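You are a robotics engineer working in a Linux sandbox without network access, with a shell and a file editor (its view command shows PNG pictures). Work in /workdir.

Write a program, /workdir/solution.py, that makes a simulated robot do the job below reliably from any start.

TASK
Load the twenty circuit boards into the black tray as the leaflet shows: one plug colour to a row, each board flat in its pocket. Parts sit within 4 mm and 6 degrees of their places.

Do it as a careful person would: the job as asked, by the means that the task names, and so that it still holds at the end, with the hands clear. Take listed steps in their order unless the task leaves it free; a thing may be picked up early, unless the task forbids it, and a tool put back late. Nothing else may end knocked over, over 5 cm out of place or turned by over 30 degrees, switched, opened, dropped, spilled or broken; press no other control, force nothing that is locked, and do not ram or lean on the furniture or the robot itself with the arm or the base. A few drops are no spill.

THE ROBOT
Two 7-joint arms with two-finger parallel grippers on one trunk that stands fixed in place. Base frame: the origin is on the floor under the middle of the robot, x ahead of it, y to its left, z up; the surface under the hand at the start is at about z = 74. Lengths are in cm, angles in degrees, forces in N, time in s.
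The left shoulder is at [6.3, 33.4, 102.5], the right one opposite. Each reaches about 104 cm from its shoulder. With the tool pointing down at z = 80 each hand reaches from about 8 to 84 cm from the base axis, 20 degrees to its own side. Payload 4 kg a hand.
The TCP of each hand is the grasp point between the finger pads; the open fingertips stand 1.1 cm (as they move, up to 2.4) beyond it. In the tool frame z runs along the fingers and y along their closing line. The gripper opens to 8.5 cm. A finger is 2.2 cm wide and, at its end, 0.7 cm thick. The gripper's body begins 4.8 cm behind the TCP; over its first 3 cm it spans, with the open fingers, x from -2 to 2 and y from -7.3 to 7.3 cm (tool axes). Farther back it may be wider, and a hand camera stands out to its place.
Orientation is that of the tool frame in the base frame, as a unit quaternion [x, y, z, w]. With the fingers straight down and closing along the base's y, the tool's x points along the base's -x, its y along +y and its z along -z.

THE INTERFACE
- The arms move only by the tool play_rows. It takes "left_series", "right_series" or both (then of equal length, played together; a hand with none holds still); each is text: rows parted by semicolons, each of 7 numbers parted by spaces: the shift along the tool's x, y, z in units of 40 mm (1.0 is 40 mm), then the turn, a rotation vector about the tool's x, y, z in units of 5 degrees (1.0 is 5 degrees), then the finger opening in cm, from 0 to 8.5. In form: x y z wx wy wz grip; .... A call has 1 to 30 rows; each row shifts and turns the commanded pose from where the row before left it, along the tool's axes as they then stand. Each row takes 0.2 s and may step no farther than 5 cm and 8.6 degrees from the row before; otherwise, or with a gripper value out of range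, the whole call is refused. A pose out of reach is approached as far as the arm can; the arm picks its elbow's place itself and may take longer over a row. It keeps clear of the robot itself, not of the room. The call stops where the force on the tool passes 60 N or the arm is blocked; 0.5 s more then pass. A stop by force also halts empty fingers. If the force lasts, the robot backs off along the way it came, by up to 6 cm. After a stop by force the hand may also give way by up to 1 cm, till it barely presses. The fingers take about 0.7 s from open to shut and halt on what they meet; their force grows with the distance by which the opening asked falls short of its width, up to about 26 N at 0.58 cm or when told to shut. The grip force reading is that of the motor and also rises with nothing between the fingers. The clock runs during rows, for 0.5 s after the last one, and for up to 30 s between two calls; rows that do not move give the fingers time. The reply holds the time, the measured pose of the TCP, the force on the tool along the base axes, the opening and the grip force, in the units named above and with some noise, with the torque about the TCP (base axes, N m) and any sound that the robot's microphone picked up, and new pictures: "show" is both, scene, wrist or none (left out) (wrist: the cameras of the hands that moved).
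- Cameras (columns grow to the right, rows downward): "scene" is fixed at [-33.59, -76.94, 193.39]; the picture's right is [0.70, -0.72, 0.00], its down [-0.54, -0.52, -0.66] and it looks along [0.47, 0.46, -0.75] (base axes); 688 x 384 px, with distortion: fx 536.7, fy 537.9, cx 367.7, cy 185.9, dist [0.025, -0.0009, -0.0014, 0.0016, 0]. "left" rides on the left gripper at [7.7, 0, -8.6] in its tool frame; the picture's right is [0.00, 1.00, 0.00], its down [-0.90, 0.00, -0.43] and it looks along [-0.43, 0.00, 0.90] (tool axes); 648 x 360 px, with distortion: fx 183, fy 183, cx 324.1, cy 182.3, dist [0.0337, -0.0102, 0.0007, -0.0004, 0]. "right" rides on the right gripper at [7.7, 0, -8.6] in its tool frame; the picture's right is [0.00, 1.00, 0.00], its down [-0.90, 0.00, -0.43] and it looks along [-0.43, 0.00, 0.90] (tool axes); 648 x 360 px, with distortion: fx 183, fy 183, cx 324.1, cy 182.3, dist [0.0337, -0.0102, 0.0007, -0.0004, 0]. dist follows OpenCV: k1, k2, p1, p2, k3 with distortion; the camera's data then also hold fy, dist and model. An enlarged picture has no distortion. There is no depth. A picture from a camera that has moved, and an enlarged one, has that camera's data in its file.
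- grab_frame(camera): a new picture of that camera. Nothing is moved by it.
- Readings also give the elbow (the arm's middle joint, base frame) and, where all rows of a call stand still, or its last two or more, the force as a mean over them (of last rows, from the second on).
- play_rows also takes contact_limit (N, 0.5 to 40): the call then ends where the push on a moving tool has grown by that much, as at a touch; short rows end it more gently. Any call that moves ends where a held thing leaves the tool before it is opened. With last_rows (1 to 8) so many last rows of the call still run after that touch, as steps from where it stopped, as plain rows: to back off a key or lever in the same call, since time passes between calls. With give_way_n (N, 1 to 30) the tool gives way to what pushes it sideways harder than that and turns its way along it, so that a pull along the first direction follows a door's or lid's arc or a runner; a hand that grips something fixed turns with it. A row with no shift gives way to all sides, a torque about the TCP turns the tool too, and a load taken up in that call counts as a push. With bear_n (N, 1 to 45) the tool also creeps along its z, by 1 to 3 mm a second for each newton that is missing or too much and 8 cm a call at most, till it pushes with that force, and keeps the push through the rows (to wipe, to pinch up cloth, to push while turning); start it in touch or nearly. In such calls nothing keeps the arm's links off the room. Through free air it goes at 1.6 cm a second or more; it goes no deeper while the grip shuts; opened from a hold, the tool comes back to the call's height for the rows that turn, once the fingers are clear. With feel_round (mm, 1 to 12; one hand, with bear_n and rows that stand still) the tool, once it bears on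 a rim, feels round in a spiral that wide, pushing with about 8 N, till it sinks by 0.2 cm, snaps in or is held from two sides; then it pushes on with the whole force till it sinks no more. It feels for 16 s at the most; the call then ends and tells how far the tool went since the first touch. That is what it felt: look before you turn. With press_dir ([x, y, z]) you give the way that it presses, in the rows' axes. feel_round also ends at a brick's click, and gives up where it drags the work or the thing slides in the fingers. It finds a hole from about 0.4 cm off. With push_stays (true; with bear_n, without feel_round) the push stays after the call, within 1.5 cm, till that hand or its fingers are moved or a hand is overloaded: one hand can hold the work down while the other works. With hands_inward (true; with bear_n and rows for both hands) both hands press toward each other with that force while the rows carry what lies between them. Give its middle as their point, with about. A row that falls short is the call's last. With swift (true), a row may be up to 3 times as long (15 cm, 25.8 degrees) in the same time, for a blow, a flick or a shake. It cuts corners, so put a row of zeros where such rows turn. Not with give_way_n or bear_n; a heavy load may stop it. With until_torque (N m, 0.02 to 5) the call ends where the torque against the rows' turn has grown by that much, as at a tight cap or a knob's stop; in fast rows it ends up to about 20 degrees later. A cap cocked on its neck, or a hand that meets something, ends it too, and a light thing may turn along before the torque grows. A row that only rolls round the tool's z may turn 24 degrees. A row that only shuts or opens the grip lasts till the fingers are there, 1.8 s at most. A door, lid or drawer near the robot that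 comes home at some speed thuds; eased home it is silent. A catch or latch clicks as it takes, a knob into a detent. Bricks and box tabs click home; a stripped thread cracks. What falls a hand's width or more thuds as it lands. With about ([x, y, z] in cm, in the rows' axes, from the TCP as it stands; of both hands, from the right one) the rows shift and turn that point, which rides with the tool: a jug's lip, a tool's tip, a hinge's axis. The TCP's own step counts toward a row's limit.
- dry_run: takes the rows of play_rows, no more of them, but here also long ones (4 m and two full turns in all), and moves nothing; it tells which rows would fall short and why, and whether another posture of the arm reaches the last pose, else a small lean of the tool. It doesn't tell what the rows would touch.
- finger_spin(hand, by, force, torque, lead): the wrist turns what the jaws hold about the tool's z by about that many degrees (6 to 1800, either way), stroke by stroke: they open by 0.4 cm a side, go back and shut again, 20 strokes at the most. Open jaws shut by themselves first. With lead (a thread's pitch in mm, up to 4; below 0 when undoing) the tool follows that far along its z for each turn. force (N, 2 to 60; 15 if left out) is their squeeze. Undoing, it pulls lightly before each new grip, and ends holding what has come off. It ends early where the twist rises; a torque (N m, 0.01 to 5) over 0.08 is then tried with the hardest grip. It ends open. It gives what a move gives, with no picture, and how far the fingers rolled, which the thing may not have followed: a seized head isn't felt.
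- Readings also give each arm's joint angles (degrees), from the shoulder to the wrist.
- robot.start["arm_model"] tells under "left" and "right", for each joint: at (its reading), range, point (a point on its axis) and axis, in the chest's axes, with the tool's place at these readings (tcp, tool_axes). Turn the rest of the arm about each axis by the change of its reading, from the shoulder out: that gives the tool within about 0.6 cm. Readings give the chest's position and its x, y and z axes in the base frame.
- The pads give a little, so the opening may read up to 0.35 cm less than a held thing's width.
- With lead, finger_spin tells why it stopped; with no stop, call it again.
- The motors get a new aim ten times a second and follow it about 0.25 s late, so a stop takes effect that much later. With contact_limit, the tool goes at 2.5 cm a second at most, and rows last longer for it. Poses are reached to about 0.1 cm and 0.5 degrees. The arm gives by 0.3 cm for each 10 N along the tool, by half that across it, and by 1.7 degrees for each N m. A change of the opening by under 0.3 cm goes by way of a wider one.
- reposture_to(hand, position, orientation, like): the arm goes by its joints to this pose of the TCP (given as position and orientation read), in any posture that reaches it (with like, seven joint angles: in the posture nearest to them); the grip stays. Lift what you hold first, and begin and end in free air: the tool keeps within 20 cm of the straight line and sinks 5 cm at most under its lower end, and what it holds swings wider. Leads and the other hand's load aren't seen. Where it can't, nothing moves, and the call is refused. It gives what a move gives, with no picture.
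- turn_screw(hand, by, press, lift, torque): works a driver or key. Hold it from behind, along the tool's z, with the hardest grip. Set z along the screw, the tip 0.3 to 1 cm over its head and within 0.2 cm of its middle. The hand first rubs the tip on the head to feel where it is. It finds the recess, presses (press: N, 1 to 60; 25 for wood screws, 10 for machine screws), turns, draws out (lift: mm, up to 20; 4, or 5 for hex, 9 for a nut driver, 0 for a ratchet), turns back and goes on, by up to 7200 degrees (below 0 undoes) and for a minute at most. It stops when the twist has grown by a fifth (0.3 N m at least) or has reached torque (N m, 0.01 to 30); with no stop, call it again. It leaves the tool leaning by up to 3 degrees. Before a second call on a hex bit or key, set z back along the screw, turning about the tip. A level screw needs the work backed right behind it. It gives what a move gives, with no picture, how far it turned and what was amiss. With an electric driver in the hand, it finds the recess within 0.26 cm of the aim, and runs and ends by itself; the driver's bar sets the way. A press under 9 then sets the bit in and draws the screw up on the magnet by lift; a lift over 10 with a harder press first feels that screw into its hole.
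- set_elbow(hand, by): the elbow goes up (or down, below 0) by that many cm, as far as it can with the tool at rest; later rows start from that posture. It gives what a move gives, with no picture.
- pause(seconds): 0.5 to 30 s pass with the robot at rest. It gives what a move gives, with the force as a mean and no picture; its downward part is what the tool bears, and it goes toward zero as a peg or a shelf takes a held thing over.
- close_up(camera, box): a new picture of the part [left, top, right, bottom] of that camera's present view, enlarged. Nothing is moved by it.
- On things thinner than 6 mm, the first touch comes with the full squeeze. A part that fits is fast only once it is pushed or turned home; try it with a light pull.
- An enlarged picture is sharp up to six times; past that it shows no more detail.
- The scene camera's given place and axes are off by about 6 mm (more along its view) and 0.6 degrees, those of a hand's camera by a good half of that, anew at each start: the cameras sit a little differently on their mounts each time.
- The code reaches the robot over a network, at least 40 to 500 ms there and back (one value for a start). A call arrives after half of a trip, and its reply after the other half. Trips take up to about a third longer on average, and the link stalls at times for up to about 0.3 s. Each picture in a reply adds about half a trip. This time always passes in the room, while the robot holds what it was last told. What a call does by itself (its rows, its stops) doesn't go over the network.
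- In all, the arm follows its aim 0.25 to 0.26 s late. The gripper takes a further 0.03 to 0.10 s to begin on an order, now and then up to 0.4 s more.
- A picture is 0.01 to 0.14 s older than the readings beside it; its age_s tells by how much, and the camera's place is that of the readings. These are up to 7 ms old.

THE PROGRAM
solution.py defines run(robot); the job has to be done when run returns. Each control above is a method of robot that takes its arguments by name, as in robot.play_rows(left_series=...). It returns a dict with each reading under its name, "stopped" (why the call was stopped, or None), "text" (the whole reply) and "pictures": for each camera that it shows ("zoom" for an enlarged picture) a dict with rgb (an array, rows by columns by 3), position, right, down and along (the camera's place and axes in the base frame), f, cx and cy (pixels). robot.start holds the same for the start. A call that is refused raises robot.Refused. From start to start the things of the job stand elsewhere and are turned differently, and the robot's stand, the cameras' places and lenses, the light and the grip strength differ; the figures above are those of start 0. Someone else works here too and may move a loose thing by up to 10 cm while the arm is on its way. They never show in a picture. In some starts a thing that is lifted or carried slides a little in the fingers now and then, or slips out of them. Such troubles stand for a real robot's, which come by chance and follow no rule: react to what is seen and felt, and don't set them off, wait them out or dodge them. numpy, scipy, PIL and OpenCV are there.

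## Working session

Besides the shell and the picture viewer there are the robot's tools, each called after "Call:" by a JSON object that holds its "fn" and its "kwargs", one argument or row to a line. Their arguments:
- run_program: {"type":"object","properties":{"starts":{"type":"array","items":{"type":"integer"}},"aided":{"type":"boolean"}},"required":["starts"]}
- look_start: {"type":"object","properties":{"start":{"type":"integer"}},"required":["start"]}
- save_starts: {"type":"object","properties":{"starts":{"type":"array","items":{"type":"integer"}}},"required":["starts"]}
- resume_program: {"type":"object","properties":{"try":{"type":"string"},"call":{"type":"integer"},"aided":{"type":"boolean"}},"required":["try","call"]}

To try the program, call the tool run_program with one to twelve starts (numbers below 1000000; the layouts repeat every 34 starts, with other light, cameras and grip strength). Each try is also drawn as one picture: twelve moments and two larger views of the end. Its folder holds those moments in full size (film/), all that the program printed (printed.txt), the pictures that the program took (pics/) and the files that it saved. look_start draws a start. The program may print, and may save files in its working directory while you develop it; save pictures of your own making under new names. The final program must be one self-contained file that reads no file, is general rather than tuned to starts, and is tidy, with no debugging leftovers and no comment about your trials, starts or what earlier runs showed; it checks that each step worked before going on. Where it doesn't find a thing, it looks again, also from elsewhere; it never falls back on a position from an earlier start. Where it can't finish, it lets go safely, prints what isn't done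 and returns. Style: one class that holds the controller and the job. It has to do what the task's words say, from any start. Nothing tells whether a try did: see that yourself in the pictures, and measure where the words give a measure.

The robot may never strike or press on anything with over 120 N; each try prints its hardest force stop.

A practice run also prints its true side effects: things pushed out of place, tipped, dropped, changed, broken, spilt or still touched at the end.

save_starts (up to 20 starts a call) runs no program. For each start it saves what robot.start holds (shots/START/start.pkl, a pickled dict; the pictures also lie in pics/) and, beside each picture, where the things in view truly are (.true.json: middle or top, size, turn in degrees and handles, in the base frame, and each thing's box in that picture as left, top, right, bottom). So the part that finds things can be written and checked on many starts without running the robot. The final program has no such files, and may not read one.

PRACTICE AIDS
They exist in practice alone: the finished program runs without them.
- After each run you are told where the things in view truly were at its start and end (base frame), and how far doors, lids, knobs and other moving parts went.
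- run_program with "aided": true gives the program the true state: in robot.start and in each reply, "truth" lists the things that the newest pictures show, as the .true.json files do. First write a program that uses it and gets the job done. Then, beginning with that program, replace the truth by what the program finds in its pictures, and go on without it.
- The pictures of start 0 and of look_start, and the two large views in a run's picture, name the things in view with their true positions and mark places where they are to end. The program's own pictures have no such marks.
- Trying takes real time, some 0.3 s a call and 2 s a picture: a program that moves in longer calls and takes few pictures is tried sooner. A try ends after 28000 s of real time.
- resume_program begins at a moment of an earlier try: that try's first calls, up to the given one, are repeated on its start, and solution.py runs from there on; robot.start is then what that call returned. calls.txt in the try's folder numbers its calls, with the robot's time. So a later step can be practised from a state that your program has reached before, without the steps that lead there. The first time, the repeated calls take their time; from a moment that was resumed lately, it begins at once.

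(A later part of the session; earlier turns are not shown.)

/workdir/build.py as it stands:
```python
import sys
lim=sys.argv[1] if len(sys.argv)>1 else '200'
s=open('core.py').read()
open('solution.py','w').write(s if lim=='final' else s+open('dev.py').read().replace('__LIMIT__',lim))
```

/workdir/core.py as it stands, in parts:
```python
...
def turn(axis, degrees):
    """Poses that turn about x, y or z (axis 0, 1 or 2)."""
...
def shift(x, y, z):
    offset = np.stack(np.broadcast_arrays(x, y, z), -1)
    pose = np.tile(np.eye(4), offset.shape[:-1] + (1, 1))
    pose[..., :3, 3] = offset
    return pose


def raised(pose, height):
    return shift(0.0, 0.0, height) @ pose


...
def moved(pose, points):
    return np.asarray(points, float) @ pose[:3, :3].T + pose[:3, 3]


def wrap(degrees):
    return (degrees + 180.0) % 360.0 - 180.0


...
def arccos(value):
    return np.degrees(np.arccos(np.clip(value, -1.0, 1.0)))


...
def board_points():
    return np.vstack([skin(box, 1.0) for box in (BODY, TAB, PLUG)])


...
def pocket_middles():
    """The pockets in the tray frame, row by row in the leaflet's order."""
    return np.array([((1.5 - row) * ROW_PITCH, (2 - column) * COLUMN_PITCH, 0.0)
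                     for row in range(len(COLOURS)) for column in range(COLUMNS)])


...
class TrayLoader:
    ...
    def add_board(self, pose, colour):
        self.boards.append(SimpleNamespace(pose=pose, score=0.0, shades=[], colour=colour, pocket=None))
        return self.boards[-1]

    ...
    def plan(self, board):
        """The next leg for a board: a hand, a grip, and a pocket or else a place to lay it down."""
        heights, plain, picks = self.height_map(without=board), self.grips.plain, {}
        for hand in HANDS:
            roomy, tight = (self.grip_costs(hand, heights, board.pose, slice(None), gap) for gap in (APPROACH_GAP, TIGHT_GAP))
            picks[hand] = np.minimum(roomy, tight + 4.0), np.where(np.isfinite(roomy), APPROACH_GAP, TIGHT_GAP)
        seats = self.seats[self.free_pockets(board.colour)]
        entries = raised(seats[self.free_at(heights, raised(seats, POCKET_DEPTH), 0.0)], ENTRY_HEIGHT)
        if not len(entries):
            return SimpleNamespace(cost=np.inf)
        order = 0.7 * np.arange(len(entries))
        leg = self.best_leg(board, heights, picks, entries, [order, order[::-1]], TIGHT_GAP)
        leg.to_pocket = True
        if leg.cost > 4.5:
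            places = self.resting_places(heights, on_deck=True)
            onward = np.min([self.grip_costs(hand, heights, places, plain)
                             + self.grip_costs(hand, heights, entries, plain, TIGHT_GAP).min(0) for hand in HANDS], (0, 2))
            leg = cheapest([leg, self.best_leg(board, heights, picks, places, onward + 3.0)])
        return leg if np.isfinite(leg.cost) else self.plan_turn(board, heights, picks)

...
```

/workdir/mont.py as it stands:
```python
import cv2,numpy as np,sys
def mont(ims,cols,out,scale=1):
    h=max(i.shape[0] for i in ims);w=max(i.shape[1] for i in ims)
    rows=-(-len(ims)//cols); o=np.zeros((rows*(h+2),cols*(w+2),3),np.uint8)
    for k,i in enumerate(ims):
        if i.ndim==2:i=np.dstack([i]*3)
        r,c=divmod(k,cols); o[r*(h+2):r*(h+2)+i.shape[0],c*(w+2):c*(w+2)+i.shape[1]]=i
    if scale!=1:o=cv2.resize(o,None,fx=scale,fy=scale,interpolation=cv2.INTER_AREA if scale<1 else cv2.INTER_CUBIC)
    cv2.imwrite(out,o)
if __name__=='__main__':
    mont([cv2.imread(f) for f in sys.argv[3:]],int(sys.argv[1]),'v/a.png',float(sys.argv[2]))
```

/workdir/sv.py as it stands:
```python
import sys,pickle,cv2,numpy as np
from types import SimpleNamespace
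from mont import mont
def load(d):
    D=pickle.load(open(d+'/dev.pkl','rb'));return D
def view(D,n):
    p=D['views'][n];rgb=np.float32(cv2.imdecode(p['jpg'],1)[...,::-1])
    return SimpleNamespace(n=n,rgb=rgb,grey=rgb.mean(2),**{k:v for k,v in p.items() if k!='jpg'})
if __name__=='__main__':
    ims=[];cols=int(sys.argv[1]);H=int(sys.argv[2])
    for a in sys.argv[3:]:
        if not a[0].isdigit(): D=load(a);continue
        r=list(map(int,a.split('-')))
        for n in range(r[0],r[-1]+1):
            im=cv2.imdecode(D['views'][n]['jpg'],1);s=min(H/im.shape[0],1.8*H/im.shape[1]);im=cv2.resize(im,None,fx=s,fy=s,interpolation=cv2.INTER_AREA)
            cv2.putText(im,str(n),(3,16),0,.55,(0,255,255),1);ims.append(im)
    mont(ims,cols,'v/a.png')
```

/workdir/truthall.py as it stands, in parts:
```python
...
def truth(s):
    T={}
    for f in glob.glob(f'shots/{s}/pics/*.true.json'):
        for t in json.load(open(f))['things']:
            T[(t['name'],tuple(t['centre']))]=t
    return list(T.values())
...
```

```bash
cd /workdir && sed -i 's/        return leg if np.isfinite(leg.cost) else self.plan_turn(board, heights, picks)/        return leg if np.isfinite(leg.cost) or board.pose[2, 2] > 0.95 else self.plan_turn(board, heights, picks)/' core.py && cat > t11.py <<'E'
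from core import *
import sv,pickle,time,sys
def job(d):
    s=int(d.split('start')[1])%34;D=sv.load('runs/'+d)
    J=TrayLoader(SimpleNamespace(start=pickle.load(open(f'shots/{s}/start.pkl','rb'))))
    J.tray=D['tray'];J.table=J.tray[2,3]-4.5;J.easels=D['easels'];J.seats=raised(J.tray@shift(*pocket_middles().T),-1.5)
    from truthall import truth
    for t in truth(s): J.add_board(shift(*t['centre'][:2],J.table)@turn(2,t['yaw']+90),t['name'][:-11])
    return J
ATT={'flat':np.eye(4),'back':turn(1,-167),'side':turn(0,-95),'end':turn(1,97),'leanp':turn(1,-60),'leanr':turn(1,60),'leans':turn(0,75)}
if __name__=='__main__':
  rng=np.random.default_rng(1)
  for name in sys.argv[2:]:
    out=[];t0=time.time()
    for k in range(int(sys.argv[1])):
        J=job(['009_start0','009_start3','009_start4','009_start8','010_start2'][k%5]);side=rng.choice([-1,1]);yaw=rng.uniform(0,360)
        if name=='leanp': yaw=-90*side+rng.uniform(-25,25)
        if name=='leanr': yaw=90*side+rng.uniform(-25,25)
        if name=='leans': yaw=90+90*side+rng.uniform(-10,10)
        if name=='side': yaw=90-90*side+rng.uniform(-45,45)
        if name=='end': yaw=90*side+rng.uniform(-45,45)
        P=turn(2,yaw)@ATT[name];pts=moved(P,board_points());pts[:,2]-=(z0:=pts[:,2].min())
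        gap=0 if name[:4]=='lean' else rng.choice([0,.5,1,2,3,5])
        y=(np.where((pts[:,2]>6.6)&(pts[:,2]<7.7),21,np.where(pts[:,2]<7,20.1,0))-side*pts[:,1]).max()+gap
        pose=J.tray@shift(rng.uniform(-20,15),side*y,-4.5-z0)@P
        J.boards=[b for b in J.boards if np.linalg.norm(b.pose[:2,3]-pose[:2,3])>8.5]
        b=J.add_board(pose,'white');txt='g%.1f y%d:'%(gap,wrap(yaw*side))
        for step in range(4):
            leg=J.plan(b)
            if not np.isfinite(leg.cost): txt+=' INF';break
            tilt=arccos(leg.target[2,2]);txt+=' %s%.0f'%('P' if leg.to_pocket else 't%d/'%round(tilt),leg.cost)
            if leg.to_pocket or tilt<70: break
            b.pose=leg.target
        out.append(txt)
    print(name,'%.1fs'%((time.time()-t0)/len(out)),' | '.join(out))
E
export OMP_NUM_THREADS=1; (python3 t11.py 40 flat > v/o1.txt; python3 t11.py 10 leanp leanr leans >> v/o1.txt) & python3 t11.py 16 back side end; wait; cat v/o1.txt
```

```text
back 1.2s g2.0 y17: INF | g5.0 y112: t167/9 t42/5 | g3.0 y-147: t58/10 | g0.0 y88: t167/10 t42/5 | g0.5 y-76: t42/6 | g1.0 y-48: t58/6 | g0.5 y94: t167/9 t42/5 | g0.5 y-174: INF | g5.0 y-99: t42/6 | g0.5 y57: t167/10 t42/5 | g2.0 y-41: t42/6 | g3.0 y139: t167/10 t42/5 | g0.0 y169: INF | g0.0 y129: INF | g2.0 y-93: t42/6 | g2.0 y-176: INF
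side 0.6s g0.0 y163: P1 | g0.5 y-27: t0/5 | g5.0 y146: t0/7 | g0.5 y13: t0/5 | g5.0 y-154: P2 | g3.0 y-31: t0/5 | g5.0 y171: t0/5 | g3.0 y150: t25/9 | g2.0 y155: P2 | g3.0 y29: t0/9 | g1.0 y162: P2 | g1.0 y-21: t0/6 | g0.0 y-10: INF | g2.0 y33: t0/6 | g3.0 y176: P2 | g5.0 y-21: t0/5
end 1.1s g0.5 y107: INF | g1.0 y75: t25/5 | g2.0 y69: t25/7 | g1.0 y125: INF | g0.5 y106: INF | g5.0 y63: t25/5 | g2.0 y107: t25/5 | g0.0 y64: INF | g2.0 y71: t25/5 | g2.0 y131: t25/5 | g0.5 y56: INF | g0.5 y65: INF | g1.0 y101: t25/5 | g2.0 y80: t25/6 | g0.5 y113: INF | g2.0 y79: t25/5
flat 0.4s g2.0 y17: P1 | g5.0 y112: P1 | g3.0 y-147: P4 | g0.0 y88: P0 | g0.5 y-76: INF | g1.0 y-48: INF | g0.5 y94: P1 | g0.5 y-174: t0/4 | g5.0 y-99: P1 | g0.5 y57: P0 | g2.0 y-41: P1 | g3.0 y139: t0/4 | g0.0 y169: t0/4 | g0.0 y129: P1 | g2.0 y-93: P1 | g2.0 y-176: P1 | g0.0 y64: P4 | g3.0 y68: P1 | g0.5 y-29: P8 | g5.0 y-44: P0 | g0.5 y2: P1 | g3.0 y59: P1 | g0.5 y129: t0/4 | g5.0 y54: P1 | g5.0 y-152: P1 | g0.0 y-117: INF | g3.0 y-41: P1 | g0.5 y83: P1 | g3.0 y22: P1 | g0.0 y-135: INF | g3.0 y-64: P0 | g0.0 y94: P1 | g0.0 y-132: INF | g3.0 y124: P0 | g5.0 y-132: P0 | g1.0 y164: P1 | g5.0 y87: P1 | g0.0 y-92: INF | g3.0 y-46: P1 | g1.0 y120: P1
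leanp 0.4s g0.0 y-72: P0 | g0.0 y-93: t0/4 | g0.0 y-66: P1 | g0.0 y-81: P1 | g0.0 y-71: P1 | g0.0 y-78: P0 | g0.0 y-114: t0/5 | g0.0 y-92: P1 | g0.0 y-89: P1 | g0.0 y-103: P1
leanr 0.3s g0.0 y91: P0 | g0.0 y97: P1 | g0.0 y73: P1 | g0.0 y102: P1 | g0.0 y104: P4 | g0.0 y74: P1 | g0.0 y71: P1 | g0.0 y65: P1 | g0.0 y100: P1 | g0.0 y105: P0
leans 0.5s g0.0 y-172: P1 | g0.0 y9: t0/4 | g0.0 y-7: t0/5 | g0.0 y-174: P1 | g0.0 y-173: P2 | g0.0 y176: P1 | g0.0 y170: t0/4 | g0.0 y7: t0/4 | g0.0 y-176: P1 | g0.0 y-2: P1
```

```bash
cd /workdir && ls -la && wc -l core.py dev.py build.py && sed -n 1,420p core.py
```

```text
total 336
drwxr-xr-x  7 agent agent  4096 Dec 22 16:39 .
drwxr-xr-x 22 root  root   4096 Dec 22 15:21 ..
-rw-r--r--  1 agent agent   185 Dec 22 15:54 build.py
-rw-r--r--  1 agent agent  2601 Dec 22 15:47 cal7.pkl
-rw-r--r--  1 agent agent  8391 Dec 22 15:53 collect7.py
-rw-r--r--  1 agent agent 71942 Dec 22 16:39 core.py
-rw-r--r--  1 agent agent 57118 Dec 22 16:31 core_v1.py
-rw-r--r--  1 agent agent  6458 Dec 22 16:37 dev.py
-rw-r--r--  1 agent agent  1327 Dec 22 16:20 exp1.py
-rw-r--r--  1 agent agent  1245 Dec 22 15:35 geo.py
-rw-r--r--  1 agent agent  1829 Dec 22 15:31 lib0.py
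-rw-r--r--  1 agent agent  5880 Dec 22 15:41 lib1.py
-rw-r--r--  1 agent agent   617 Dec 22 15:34 mont.py
-rw-r--r--  1 agent agent   407 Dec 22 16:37 odd.py
drwxr-xr-x  2 agent agent  4096 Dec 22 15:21 pics
drwxr-xr-x 17 agent agent  4096 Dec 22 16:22 runs
drwxr-xr-x 38 agent agent  4096 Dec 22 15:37 shots
-rw-r--r--  1 agent agent 64316 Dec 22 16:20 solution.py
drwxr-xr-x  3 agent agent  4096 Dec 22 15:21 start0
-rw-r--r--  1 agent agent   828 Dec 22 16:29 sv.py
-rw-r--r--  1 agent agent   962 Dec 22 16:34 t10.py
-rw-r--r--  1 agent agent  2067 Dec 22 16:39 t11.py
-rw-r--r--  1 agent agent  1184 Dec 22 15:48 t2.py
-rw-r--r--  1 agent agent  2199 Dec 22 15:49 t3.py
-rw-r--r--  1 agent agent  1987 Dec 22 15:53 t4.py
-rw-r--r--  1 agent agent  1301 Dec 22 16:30 t5.py
-rw-r--r--  1 agent agent  1227 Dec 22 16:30 t6.py
-rw-r--r--  1 agent agent   681 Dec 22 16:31 t7.py
-rw-r--r--  1 agent agent   453 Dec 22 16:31 t8.py
-rw-r--r--  1 agent agent   941 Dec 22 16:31 t9.py
-rw-r--r--  1 agent agent  2651 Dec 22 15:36 trayfind0.py
-rw-r--r--  1 agent agent  2479 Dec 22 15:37 trays0.pkl
-rw-r--r--  1 agent agent   645 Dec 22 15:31 truthall.py
drwxr-xr-x  2 agent agent  4096 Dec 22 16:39 v
-rw-r--r--  1 agent agent  3294 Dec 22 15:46 vis1.py
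 1395 core.py
  123 dev.py
    4 build.py
 1522 total
"""Loads the twenty circuit boards into the tray, one plug colour to a row.

The hand cameras are calibrated on the tray's pockets. Each board is then gripped by its plug,
measured in the hand, lowered into a pocket and checked there. Where no one grip suits both the
board's place and a pocket, the board is laid down on the way and gripped anew. A board that has
been moved or has slipped is searched for, and turned face up again if need be.

Lengths are in cm and angles in degrees; a pose is a 4 x 4 matrix.
"""
import itertools
from types import SimpleNamespace

import cv2
import numpy as np
from scipy.ndimage import gaussian_filter1d, map_coordinates
from scipy.optimize import least_squares
from scipy.spatial import KDTree
from scipy.spatial.transform import Rotation

HANDS = ("left", "right")
SIDE = {"left": 1.0, "right": -1.0}

# The leaflet's steps: the rows from the far one to the near one, with all plugs pointing away.
COLOURS = ("white", "orange", "blue", "black")
COLUMNS = 5

# Tray frame: on the deck amid the pockets, x the way the plugs point.
TABLE_GUESS = 74.0
DECK_HEIGHT, POCKET_DEPTH, RIM_HEIGHT = 4.5, 1.5, 3.15
ENTRY_HEIGHT = 0.5  # of a held board over its seat when the fingertips come near the deck
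ROW_PITCH, COLUMN_PITCH = 11.2, 7.36
POCKET_HALF, POCKET_NOTCH = (4.89, 3.14), (1.69, -1.27)
RIM_INNER, RIM_OUTER = (27.1, 19.7), (28.3, 21.0)
EASEL_SLOPE, EASEL_HEIGHT = 2.2, 32.0

# Board frame: under the middle of the board, x toward the plug. A box is (low corner, high corner).
BOARD_HALF, BOARD_NOTCH, BOARD_TOP = (4.6, 2.9), (1.4, -1.0), 0.16
BOARD_CORNERS = np.array([(-4.6, -2.9, 0), (1.4, -2.9, 0), (1.4, -1, 0), (4.6, -1, 0), (4.6, 2.9, 0), (-4.6, 2.9, 0)])
BODY = ((-4.6, -2.9, 0.0), (1.4, 2.9, 0.6))
TAB = ((1.4, -1.0, 0.0), (4.6, 2.9, 0.6))
PLUG = ((2.5, -0.8, 0.0), (4.3, 2.7, 2.4))
CHIP = ((-1.72, -0.82, 0.0), (-0.68, 0.22, 0.3))
COIL = ((0.05, -2.55, 0.0), (0.95, -1.45, 0.5))
CAPACITORS = (((-2.35, 1.28, 0.0), (-1.25, 2.38, 1.1)), ((-3.9, 1.08, 0.0), (-2.8, 2.18, 1.1)))
CERAMICS = (((0.35, 0.8, 0.0), (0.85, 2.0, 0.5)), ((-1.5, -2.3, 0.0), (-0.9, -1.5, 0.5)))
PATTERN_STEP, PATCH_HALF = 0.04, 0.48

# Tool frame.
CAMERA_MOUNT = (7.7, 0.0, -8.6)
CLEAR_VIEW = (140, 0, 508, 204)  # the part of a hand's picture that the fingers leave free
CLEAR_VIEW_LEAN = 6.5            # between the middle of that part and the fingers' direction
FULL_OPENING, FINGER_HALF = 8.5, 1.1
APPROACH_GAP, TIGHT_GAP, SQUEEZE = 1.4, 0.6, 1.2

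STEP_SIZES = np.array([1.0, 1.0, 1.0, 15.0, 15.0, 15.0])  # shifts and turns that move a board about alike
MAP_STEP, MAP_LOW, MAP_HIGH = 0.2, (-20.0, -110.0), (130.0, 110.0)


def turn(axis, degrees):
    """Poses that turn about x, y or z (axis 0, 1 or 2)."""
    angle = np.radians(np.asarray(degrees, float))
    pose = np.tile(np.eye(4), angle.shape + (1, 1))
    i, j = (axis + 1) % 3, (axis + 2) % 3
    pose[..., i, i] = pose[..., j, j] = np.cos(angle)
    pose[..., j, i] = np.sin(angle)
    pose[..., i, j] = -np.sin(angle)
    return pose


def shift(x, y, z):
    offset = np.stack(np.broadcast_arrays(x, y, z), -1)
    pose = np.tile(np.eye(4), offset.shape[:-1] + (1, 1))
    pose[..., :3, 3] = offset
    return pose


def raised(pose, height):
    return shift(0.0, 0.0, height) @ pose


def nudge(step):
    """The pose of a shift (three numbers) and a rotation vector (three more)."""
    pose = np.eye(4)
    pose[:3, 3] = step[:3]
    pose[:3, :3] = cv2.Rodrigues(np.radians(step[3:]))[0]
    return pose


def between(start, end):
    """The step, as nudge takes it, that leads from one pose to another."""
    step = np.linalg.inv(start) @ end
    return np.r_[step[:3, 3], Rotation.from_matrix(step[:3, :3]).as_rotvec(degrees=True)]


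def near(one, other, distance, angle):
    step = between(one, other)
    return np.linalg.norm(step[:3]) <= distance and np.linalg.norm(step[3:]) <= angle


def moved(pose, points):
    return np.asarray(points, float) @ pose[:3, :3].T + pose[:3, 3]


def wrap(degrees):
    return (degrees + 180.0) % 360.0 - 180.0


def bearing(vector):
    return np.degrees(np.arctan2(vector[..., 1], vector[..., 0]))


def arccos(value):
    return np.degrees(np.arccos(np.clip(value, -1.0, 1.0)))


def yaw_of(pose):
    """The part of a pose's rotation that is about the vertical."""
    return np.degrees(np.arctan2(pose[..., 1, 0] - pose[..., 0, 1], pose[..., 0, 0] + pose[..., 1, 1]))


def corners(box, margin=0.0):
    grow = np.array([margin, margin, 0.0])
    return np.array(list(itertools.product(*zip(box[0] - grow, box[1] + grow))))


def skin(box, spacing):
    """Points all over the faces of a box."""
    lines = [np.linspace(a, b, int(np.ceil(abs(b - a) / spacing)) + 1) for a, b in zip(*box)]
    points = np.stack(np.meshgrid(*lines), -1).reshape(-1, 3)
    return points[((points == box[0]) | (points == box[1])).any(1)]


def grid(low, high, step, z):
    """Points on a level plane: x grows along the rows, y along the columns."""
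    xs, ys = (np.arange(a, b + step / 2, step) for a, b in zip(low, high))
    return np.stack(np.broadcast_arrays(xs[:, None], ys[None, :], z), -1)


def cheapest(legs):
    return min(legs, key=lambda leg: leg.cost)


UP = np.array([0.0, 0.0, 1.0])
DOWN = turn(1, 180.0)  # the tool with its fingers straight down


# ---------------------------------------------------------------- the arm and the hand

def arm_geometry(model, chest):
    """Link lengths and joint senses, found by turning the arm's model back to its upright posture."""
    pose, points, senses = np.eye(4), [], []
    for reading, point, axis in zip(model["at"], np.array(model["point"]), np.array(model["axis"])):
        points.append(moved(pose, point))
        senses.append(np.sign((pose[:3, :3] @ axis).sum()))
        pose = pose @ shift(*point) @ nudge(np.r_[0.0, 0.0, 0.0, -reading * axis]) @ shift(*-point)
    return SimpleNamespace(
        shoulder=np.r_[points[0][:2], points[1][2]] + chest,
        upper=points[3][2] - points[1][2],
        fore=points[5][2] - points[3][2],
        hand=moved(pose, model["tcp"])[2] - points[5][2],
        senses=np.array(senses),
        tool=pose[:3, :3] @ np.array(model["tool_axes"]).T)


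def wrist_of(arm, poses):
    """The wrist's place, from the shoulder, for poses of the tool."""
    return poses[..., :3, 3] - arm.hand * poses[..., :3, 2] - arm.shoulder


def posture(arm, poses):
    """The easiest posture for each pose of the tool. Its cost is infinite where there is none."""
    def euler(m):
        return bearing(m[..., :2, 2]), arccos(m[..., 2, 2]), bearing(m[..., 2, :2] * [-1, 1])

    swivel = np.arange(-45.0, 46.0, 15.0).reshape((-1,) + (1,) * (poses.ndim - 2))
    wrist = wrist_of(arm, poses)
    span, a, b = np.linalg.norm(wrist, axis=-1), arm.upper, arm.fore
    q4 = arccos((span ** 2 - a * a - b * b) / (2 * a * b))
    upper = (turn(2, bearing(wrist)) @ turn(1, arccos(wrist[..., 2] / span)) @ turn(2, swivel)
             @ turn(1, -arccos((a * a + span ** 2 - b * b) / (2 * a * span))))
    q1, q2, q3 = euler(upper)
    back = np.abs(q3) > 90
    q1, q2, q3 = wrap(q1 + 180 * back), np.where(back, -q2, q2), wrap(q3 + 180 * back)
    fore = (upper @ turn(1, q4))[..., :3, :3]
    q5, q6, q7 = euler(np.swapaxes(fore, -1, -2) @ poses[..., :3, :3] @ arm.tool.T)
    room = np.stack(np.broadcast_arrays(165 - abs(q1), 118 - abs(q2), q4 - 20, 139 - q4,
                                        130 - abs(q5), q6 - 15, 110 - q6, 167 - abs(q7)))
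    cost = (np.clip(1 - room / 20, 0, 1) ** 2).sum(0) + (swivel / 50) ** 2
    cost[room.min(0) < 0] = np.inf
    table = np.stack(np.broadcast_arrays(q1, q2, q3, q4, q5, q6, q7, upper[..., 2, 2], cost), -1)
    best = np.take_along_axis(table, cost.argmin(0)[None, ..., None], 0)[0]
    return SimpleNamespace(joints=best[..., :7] * arm.senses, cost=best[..., 8],
                           elbow_height=arm.shoulder[2] + a * best[..., 7])


def twist_of(arm, poses):
    """How far the tool is turned from having its camera on the side away from the shoulder."""
    return wrap(yaw_of(poses @ DOWN) - bearing(wrist_of(arm, poses)) - 180.0)


def sweep(arm, start, end, yaw, count):
    """Poses on a way on which the wrist swings round the shoulder and the tool turns by about yaw."""
    change = end @ np.linalg.inv(start)
    yaw += wrap(yaw_of(change) - yaw)
    lean = Rotation.from_matrix((turn(2, -yaw) @ change)[:3, :3]).as_rotvec()
    share = np.linspace(0.0, 1.0, count)
    poses = turn(2, yaw * share)
    leans = Rotation.from_rotvec(share[:, None] * lean).as_matrix()
    poses[:, :3, :3] = poses[:, :3, :3] @ leans @ start[:3, :3]
    ends = [(np.arctan2(y, x), np.hypot(x, y), z) for x, y, z in wrist_of(arm, np.array([start, end]))]
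    angle, radius, height = np.linspace(*ends, count).T
    wrists = np.c_[radius * np.cos(angle), radius * np.sin(angle), height]
    poses[:, :3, 3] = arm.shoulder + wrists + arm.hand * poses[:, :3, 2]
    return poses


def drawn_in(arm, pose, upright):
    """The pose with the wrist at mid reach, where the tool can turn most freely."""
    wrist = wrist_of(arm, pose)
    wrist[:2] *= 50.0 / np.hypot(*wrist[:2])
    result = turn(2, yaw_of(pose @ DOWN)) @ DOWN if upright else pose.copy()
    result[:3, 3] = arm.shoulder + wrist + arm.hand * result[:3, 2]
    result[2, 3] = pose[2, 3]
    return result


def paced(poses, stride=4.5):
    """One pose to a row along a way, with a gentle start and end."""
    steps = np.array([between(a, b) for a, b in zip(poses, poses[1:])])
    rows = np.maximum(np.linalg.norm(steps[:, :3], axis=1) / stride,
                      np.linalg.norm(steps[:, 3:], axis=1) / 8.0)
    marks = np.r_[0.0, np.cumsum(rows + 1e-6)]
    if marks[-1] < 0.3:
        return [poses[-1]]
    speeds = np.r_[1, 2, np.full(max(int(np.ceil(marks[-1])) - 2, 0), 3), 2, 1]
    places = np.interp(np.cumsum(speeds[:-1]) / speeds.sum() * marks[-1], marks, np.arange(len(marks)))
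    return [poses[int(at)] @ nudge(steps[int(at)] * (at % 1)) for at in places] + [poses[-1]]


def fingertip(opening):
    """How far the fingertips stand beyond the TCP."""
    return np.sqrt(5.7 ** 2 - (opening / 2 - 0.6) ** 2) - 3.28


def hand_points(narrow, wide):
    """Points on the hand, in the tool frame, for fingers that move between two openings."""
    tip, half = fingertip(narrow), wide / 2
    finger = np.vstack([skin(((-FINGER_HALF, narrow / 2, tip - 0.7), (FINGER_HALF, half + 0.7, tip)), 0.75),
                        skin(((-FINGER_HALF, half, tip - 4.3), (FINGER_HALF, half + 1.3, tip - 0.7)), 1.2),
                        skin(((-1.5, half - 0.5, -4.0), (1.5, half + 3.2, tip - 4.3)), 1.3)])
    body = [((-2.3, -7.2, -10.0), (2.3, 7.2, -4.0)), ((-4.2, -4.8, -18.0), (4.2, 4.8, -10.0)),
            ((6.0, -1.8, -12.0), (10.2, 1.8, -8.2)), ((-5.9, -2.1, -12.0), (-3.0, 2.1, -8.0)),
            ((4.2, -5.2, -17.0), (8.0, 5.2, -13.8))]
    wrist = skin(((-4.8, -4.8, -36.0), (4.8, 4.8, -21.0)), 4.8)
    return np.vstack([finger, finger * [1, -1, 1], wrist] + [skin(box, 1.7) for box in body])


def board_points():
    return np.vstack([skin(box, 1.0) for box in (BODY, TAB, PLUG)])


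def plug_grip(side, lean, height=1.15, skew=0.0):
    """The tool's pose in the board frame, and the width held, with the pads down to a height on the plug."""
    middle, size = np.mean(PLUG, 0), np.ptp(PLUG, axis=0)
    width = size[0] if side % 180 else size[1]
    pad = grid((-FINGER_HALF, -3.0), (FINGER_HALF, 0.0), 0.1, 0.0).reshape(-1, 3)[:, [0, 2, 1]]
    along, _, up = moved(turn(1, lean) @ DOWN, pad).T
    touching = up - up.min() + height < size[2]
    return (shift(middle[0], middle[1], height - up.min()) @ turn(2, side + skew)
            @ shift(-along[touching].mean(), 0.0, 0.0) @ turn(1, lean) @ DOWN
            @ shift(0.0, 0.0, -fingertip(width))), width


def edge_grip(part, x, lean, roll):
    """The same for fingers on the two long edges of a part of the board."""
    (_, low, _), (_, high, _) = part
    return (shift(x, (low + high) / 2, BOARD_TOP / 2) @ turn(1, lean) @ DOWN @ turn(2, roll)
            @ shift(0.0, 0.0, 0.9 - fingertip(high - low))), high - low


def grip_table():
    """All the ways to hold a board: pose, width, cost, and the kind that each is once the fingers have shut.

    The plain ones, on the plug from above, come first. Shallow and skew ones fit into tight places.
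    Steep ones and those on the edges are for boards that do not lie face up."""
    sides = {0: 0.0, 90: 0.3, 180: 0.5, 270: 0.3}
    plain = list(itertools.product(sides, range(-55, 56, 5)))
    entries = [(*plug_grip(side, lean, 1.15 + shallow, skew), sides[side] + (lean / 35) ** 2 + 16 * shallow + abs(skew) / 2, kind)
               for skew in (0, -12, 12, -24, 24) for shallow in (0.0, 0.25, 0.5)
               for kind, (side, lean) in enumerate(plain)]
    others = [plug_grip(side, sign * lean) for side in sides for sign in (-1, 1) for lean in range(60, 101, 10)]
    others += [edge_grip(part, x, lean, roll) for part, x in ((TAB, 3.3), (BODY, -0.3), (BODY, -3.4))
               for lean in range(0, 360, 10) for roll in (0, 180)]
    for pose, width in others:
        x, _, z = moved(np.linalg.inv(pose), board_points()).T
        if (z > np.where(abs(x) < 2.7, -3.5, -7.5)).all():
            entries.append((pose, width, 5.0, len(entries)))
    pose, width, cost, kind = map(np.array, zip(*entries))
    return SimpleNamespace(pose=pose, width=width, cost=cost, kind=kind, plain=np.arange(len(plain)))


def tipped_poses(angle):
    """Poses, in the frame of a flat board, of that board raised by an angle about each of its edges."""
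    return np.array([turn(2, 90 * side) @ shift(half, 0.0, 0.0) @ turn(1, angle) @ shift(-half, 0.0, 0.0)
                     @ turn(2, -90 * side) for side, half in enumerate(BOARD_HALF * 2)])


# ---------------------------------------------------------------- pictures

def project(view, points, camera=None):
    camera = view.camera if camera is None else camera
    local = (points - camera[:3, 3]) @ camera[:3, :3]
    return local[..., :2] / np.maximum(local[..., 2:], 0.1) * view.focal + view.centre


def sample(view, image, points):
    """The values of one of a view's images at points in the room; not a number outside it."""
    pixels = project(view, points)
    return map_coordinates(image, [pixels[..., 1], pixels[..., 0]], order=1, cval=np.nan)


def slant(view, pose):
    """The angle at which a view meets the face of a board; over 90 degrees it sees the back."""
    towards = view.camera[:3, 3] - pose[:3, 3]
    return arccos(towards @ pose[:3, 2] / np.linalg.norm(towards))


def greenness(rgb):
    red, green, blue = np.moveaxis(np.log(rgb + 12.0), -1, 0)
    return np.clip(np.minimum(green - blue, green - red + 0.12), 0.04, 0.25).astype(np.float32)


def blurred(image, sigma):
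    return cv2.GaussianBlur(image, (0, 0), sigma)


def find_edges(view, image, frame, points, normals, reach, least):
    """Looks along each normal, which lies in the frame's x-y plane, for the steepest rise of the image.

    Gives which points have one, its pixel, and the direction across it in the picture."""
    tangents = np.cross([0.0, 0.0, 1.0], normals)
    across, step = np.linspace(-reach, reach, 41, retstep=True)
    strips = (points[:, None, None] + across[:, None, None] * normals[:, None, None]
              + np.linspace(-0.25, 0.25, 7)[:, None] * tangents[:, None, None])
    profiles = sample(view, image, moved(frame, strips)).mean(2)
    slopes = gaussian_filter1d(profiles, max(1.0, 0.04 / step), axis=1, order=1, mode="nearest") / step
    best = np.nan_to_num(slopes).argmax(1)
    found = (slopes.max(1) > least) & (best > 1) & (best < len(across) - 2)
    places = (points + across[best, None] * normals)[found]
    pixels = project(view, moved(frame, places))
    along = project(view, moved(frame, places + 0.1 * tangents[found])) - pixels
    return found, pixels, along[:, ::-1] * [-1, 1] / np.linalg.norm(along, axis=1, keepdims=True)


def outline(half, notch):
    """Points on the straight stretches of a board's or a pocket's outline, and the outward normals."""
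    (long, wide), (notch_x, notch_y) = half, notch
    marks = np.array([(x, wide, 0, 0, 1, 0) for x in np.linspace(-3.5, 3.6, 6)]
                     + [(x, -wide, 0, 0, -1, 0) for x in np.linspace(-3.5, 0.4, 4)]
                     + [(x, notch_y, 0, 0, -1, 0) for x in (2.4, 3.6)]
                     + [(-long, y, 0, -1, 0, 0) for y in np.linspace(-1.9, 1.9, 5)]
                     + [(notch_x, -1.9, 0, 1, 0, 0), (long, -0.35, 0, 1, 0, 0), (long, 2.2, 0, 1, 0, 0)])
    return marks[:, :3], marks[:, 3:]


def pocket_middles():
    """The pockets in the tray frame, row by row in the leaflet's order."""
    return np.array([((1.5 - row) * ROW_PITCH, (2 - column) * COLUMN_PITCH, 0.0)
                     for row in range(len(COLOURS)) for column in range(COLUMNS)])


def inside(points, box, margin=0.0):
    low, high = np.array(box)[:, :2]
    return ((points[..., :2] >= low - margin) & (points[..., :2] <= high + margin)).all(-1)


def spot_tray(views, deck):
    """Where the grid of dark pockets fits the views best: its score (0 to 1) and its pose."""
    step, low, half = 0.25, np.array([5.0, -65.0]), np.array([30.0, 27.0])
    ground = grid(low, (120.0, 65.0), step, deck)
    contrast, seen = 0.0, 0
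    for view in views:
        light = np.log(sample(view, view.grey, ground) + 10.0)
        valid = np.isfinite(light)
        mean = blurred(np.nan_to_num(light), 8) / np.maximum(blurred(valid.astype(np.float32), 8), 1e-3)
        contrast, seen = contrast + np.nan_to_num(np.clip((light - mean) / 0.15, -1, 1)), seen + valid
    contrast = (contrast / np.maximum(seen, 1)).astype(np.float32)
    pitch = np.array([ROW_PITCH, COLUMN_PITCH])
    extent = pitch * [len(COLOURS), COLUMNS] / 2
    results = []
    for yaw in np.arange(-20.0, 20.5):
        local = moved(turn(2, -yaw), grid(-half, half, step, 0.0))[..., :2]
        cell = (local + extent) % pitch - pitch / 2
        notch = (cell[..., 0] > POCKET_NOTCH[0]) & (cell[..., 1] < POCKET_NOTCH[1])
        dark = (abs(cell) < POCKET_HALF).all(-1) & ~notch & (abs(local) < extent).all(-1)
        light = (abs(local) < extent + 0.5).all(-1) & ~dark
        kernel = (light / light.sum() - dark / dark.sum()).astype(np.float32) / 2
        _, score, _, (column, row) = cv2.minMaxLoc(cv2.matchTemplate(contrast, kernel, cv2.TM_CCORR))
        results.append((score, shift(*(low + half + step * np.array([row, column])), deck) @ turn(2, yaw)))
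    return max(results, key=lambda result: result[0])


def fit_tray(views, guess):
    """Fits the tray's pose and the errors of both cameras' mounts to the pockets' edges.

    Also gives, for each pocket, the share of its outline that a view confirms."""
    marks, normals = outline(POCKET_HALF, POCKET_NOTCH)
    middles = pocket_middles()
    marks, normals = (middles[:, None] + marks).reshape(-1, 3), np.tile(normals, (len(middles), 1))

    def unpack(values):
        tray = guess @ shift(*values[:3]) @ turn(2, values[3])
        return tray, {"left": nudge(values[4:10]), "right": nudge(values[10:16])}

    def misses(values):
        tray, mounts = unpack(values)
        return [((project(view, moved(tray, marks[found]), view.given @ mounts[view.hand]) - pixels)
                 * across).sum(1) for view, (found, pixels, across) in zip(views, edges)]

    values = np.zeros(16)
```

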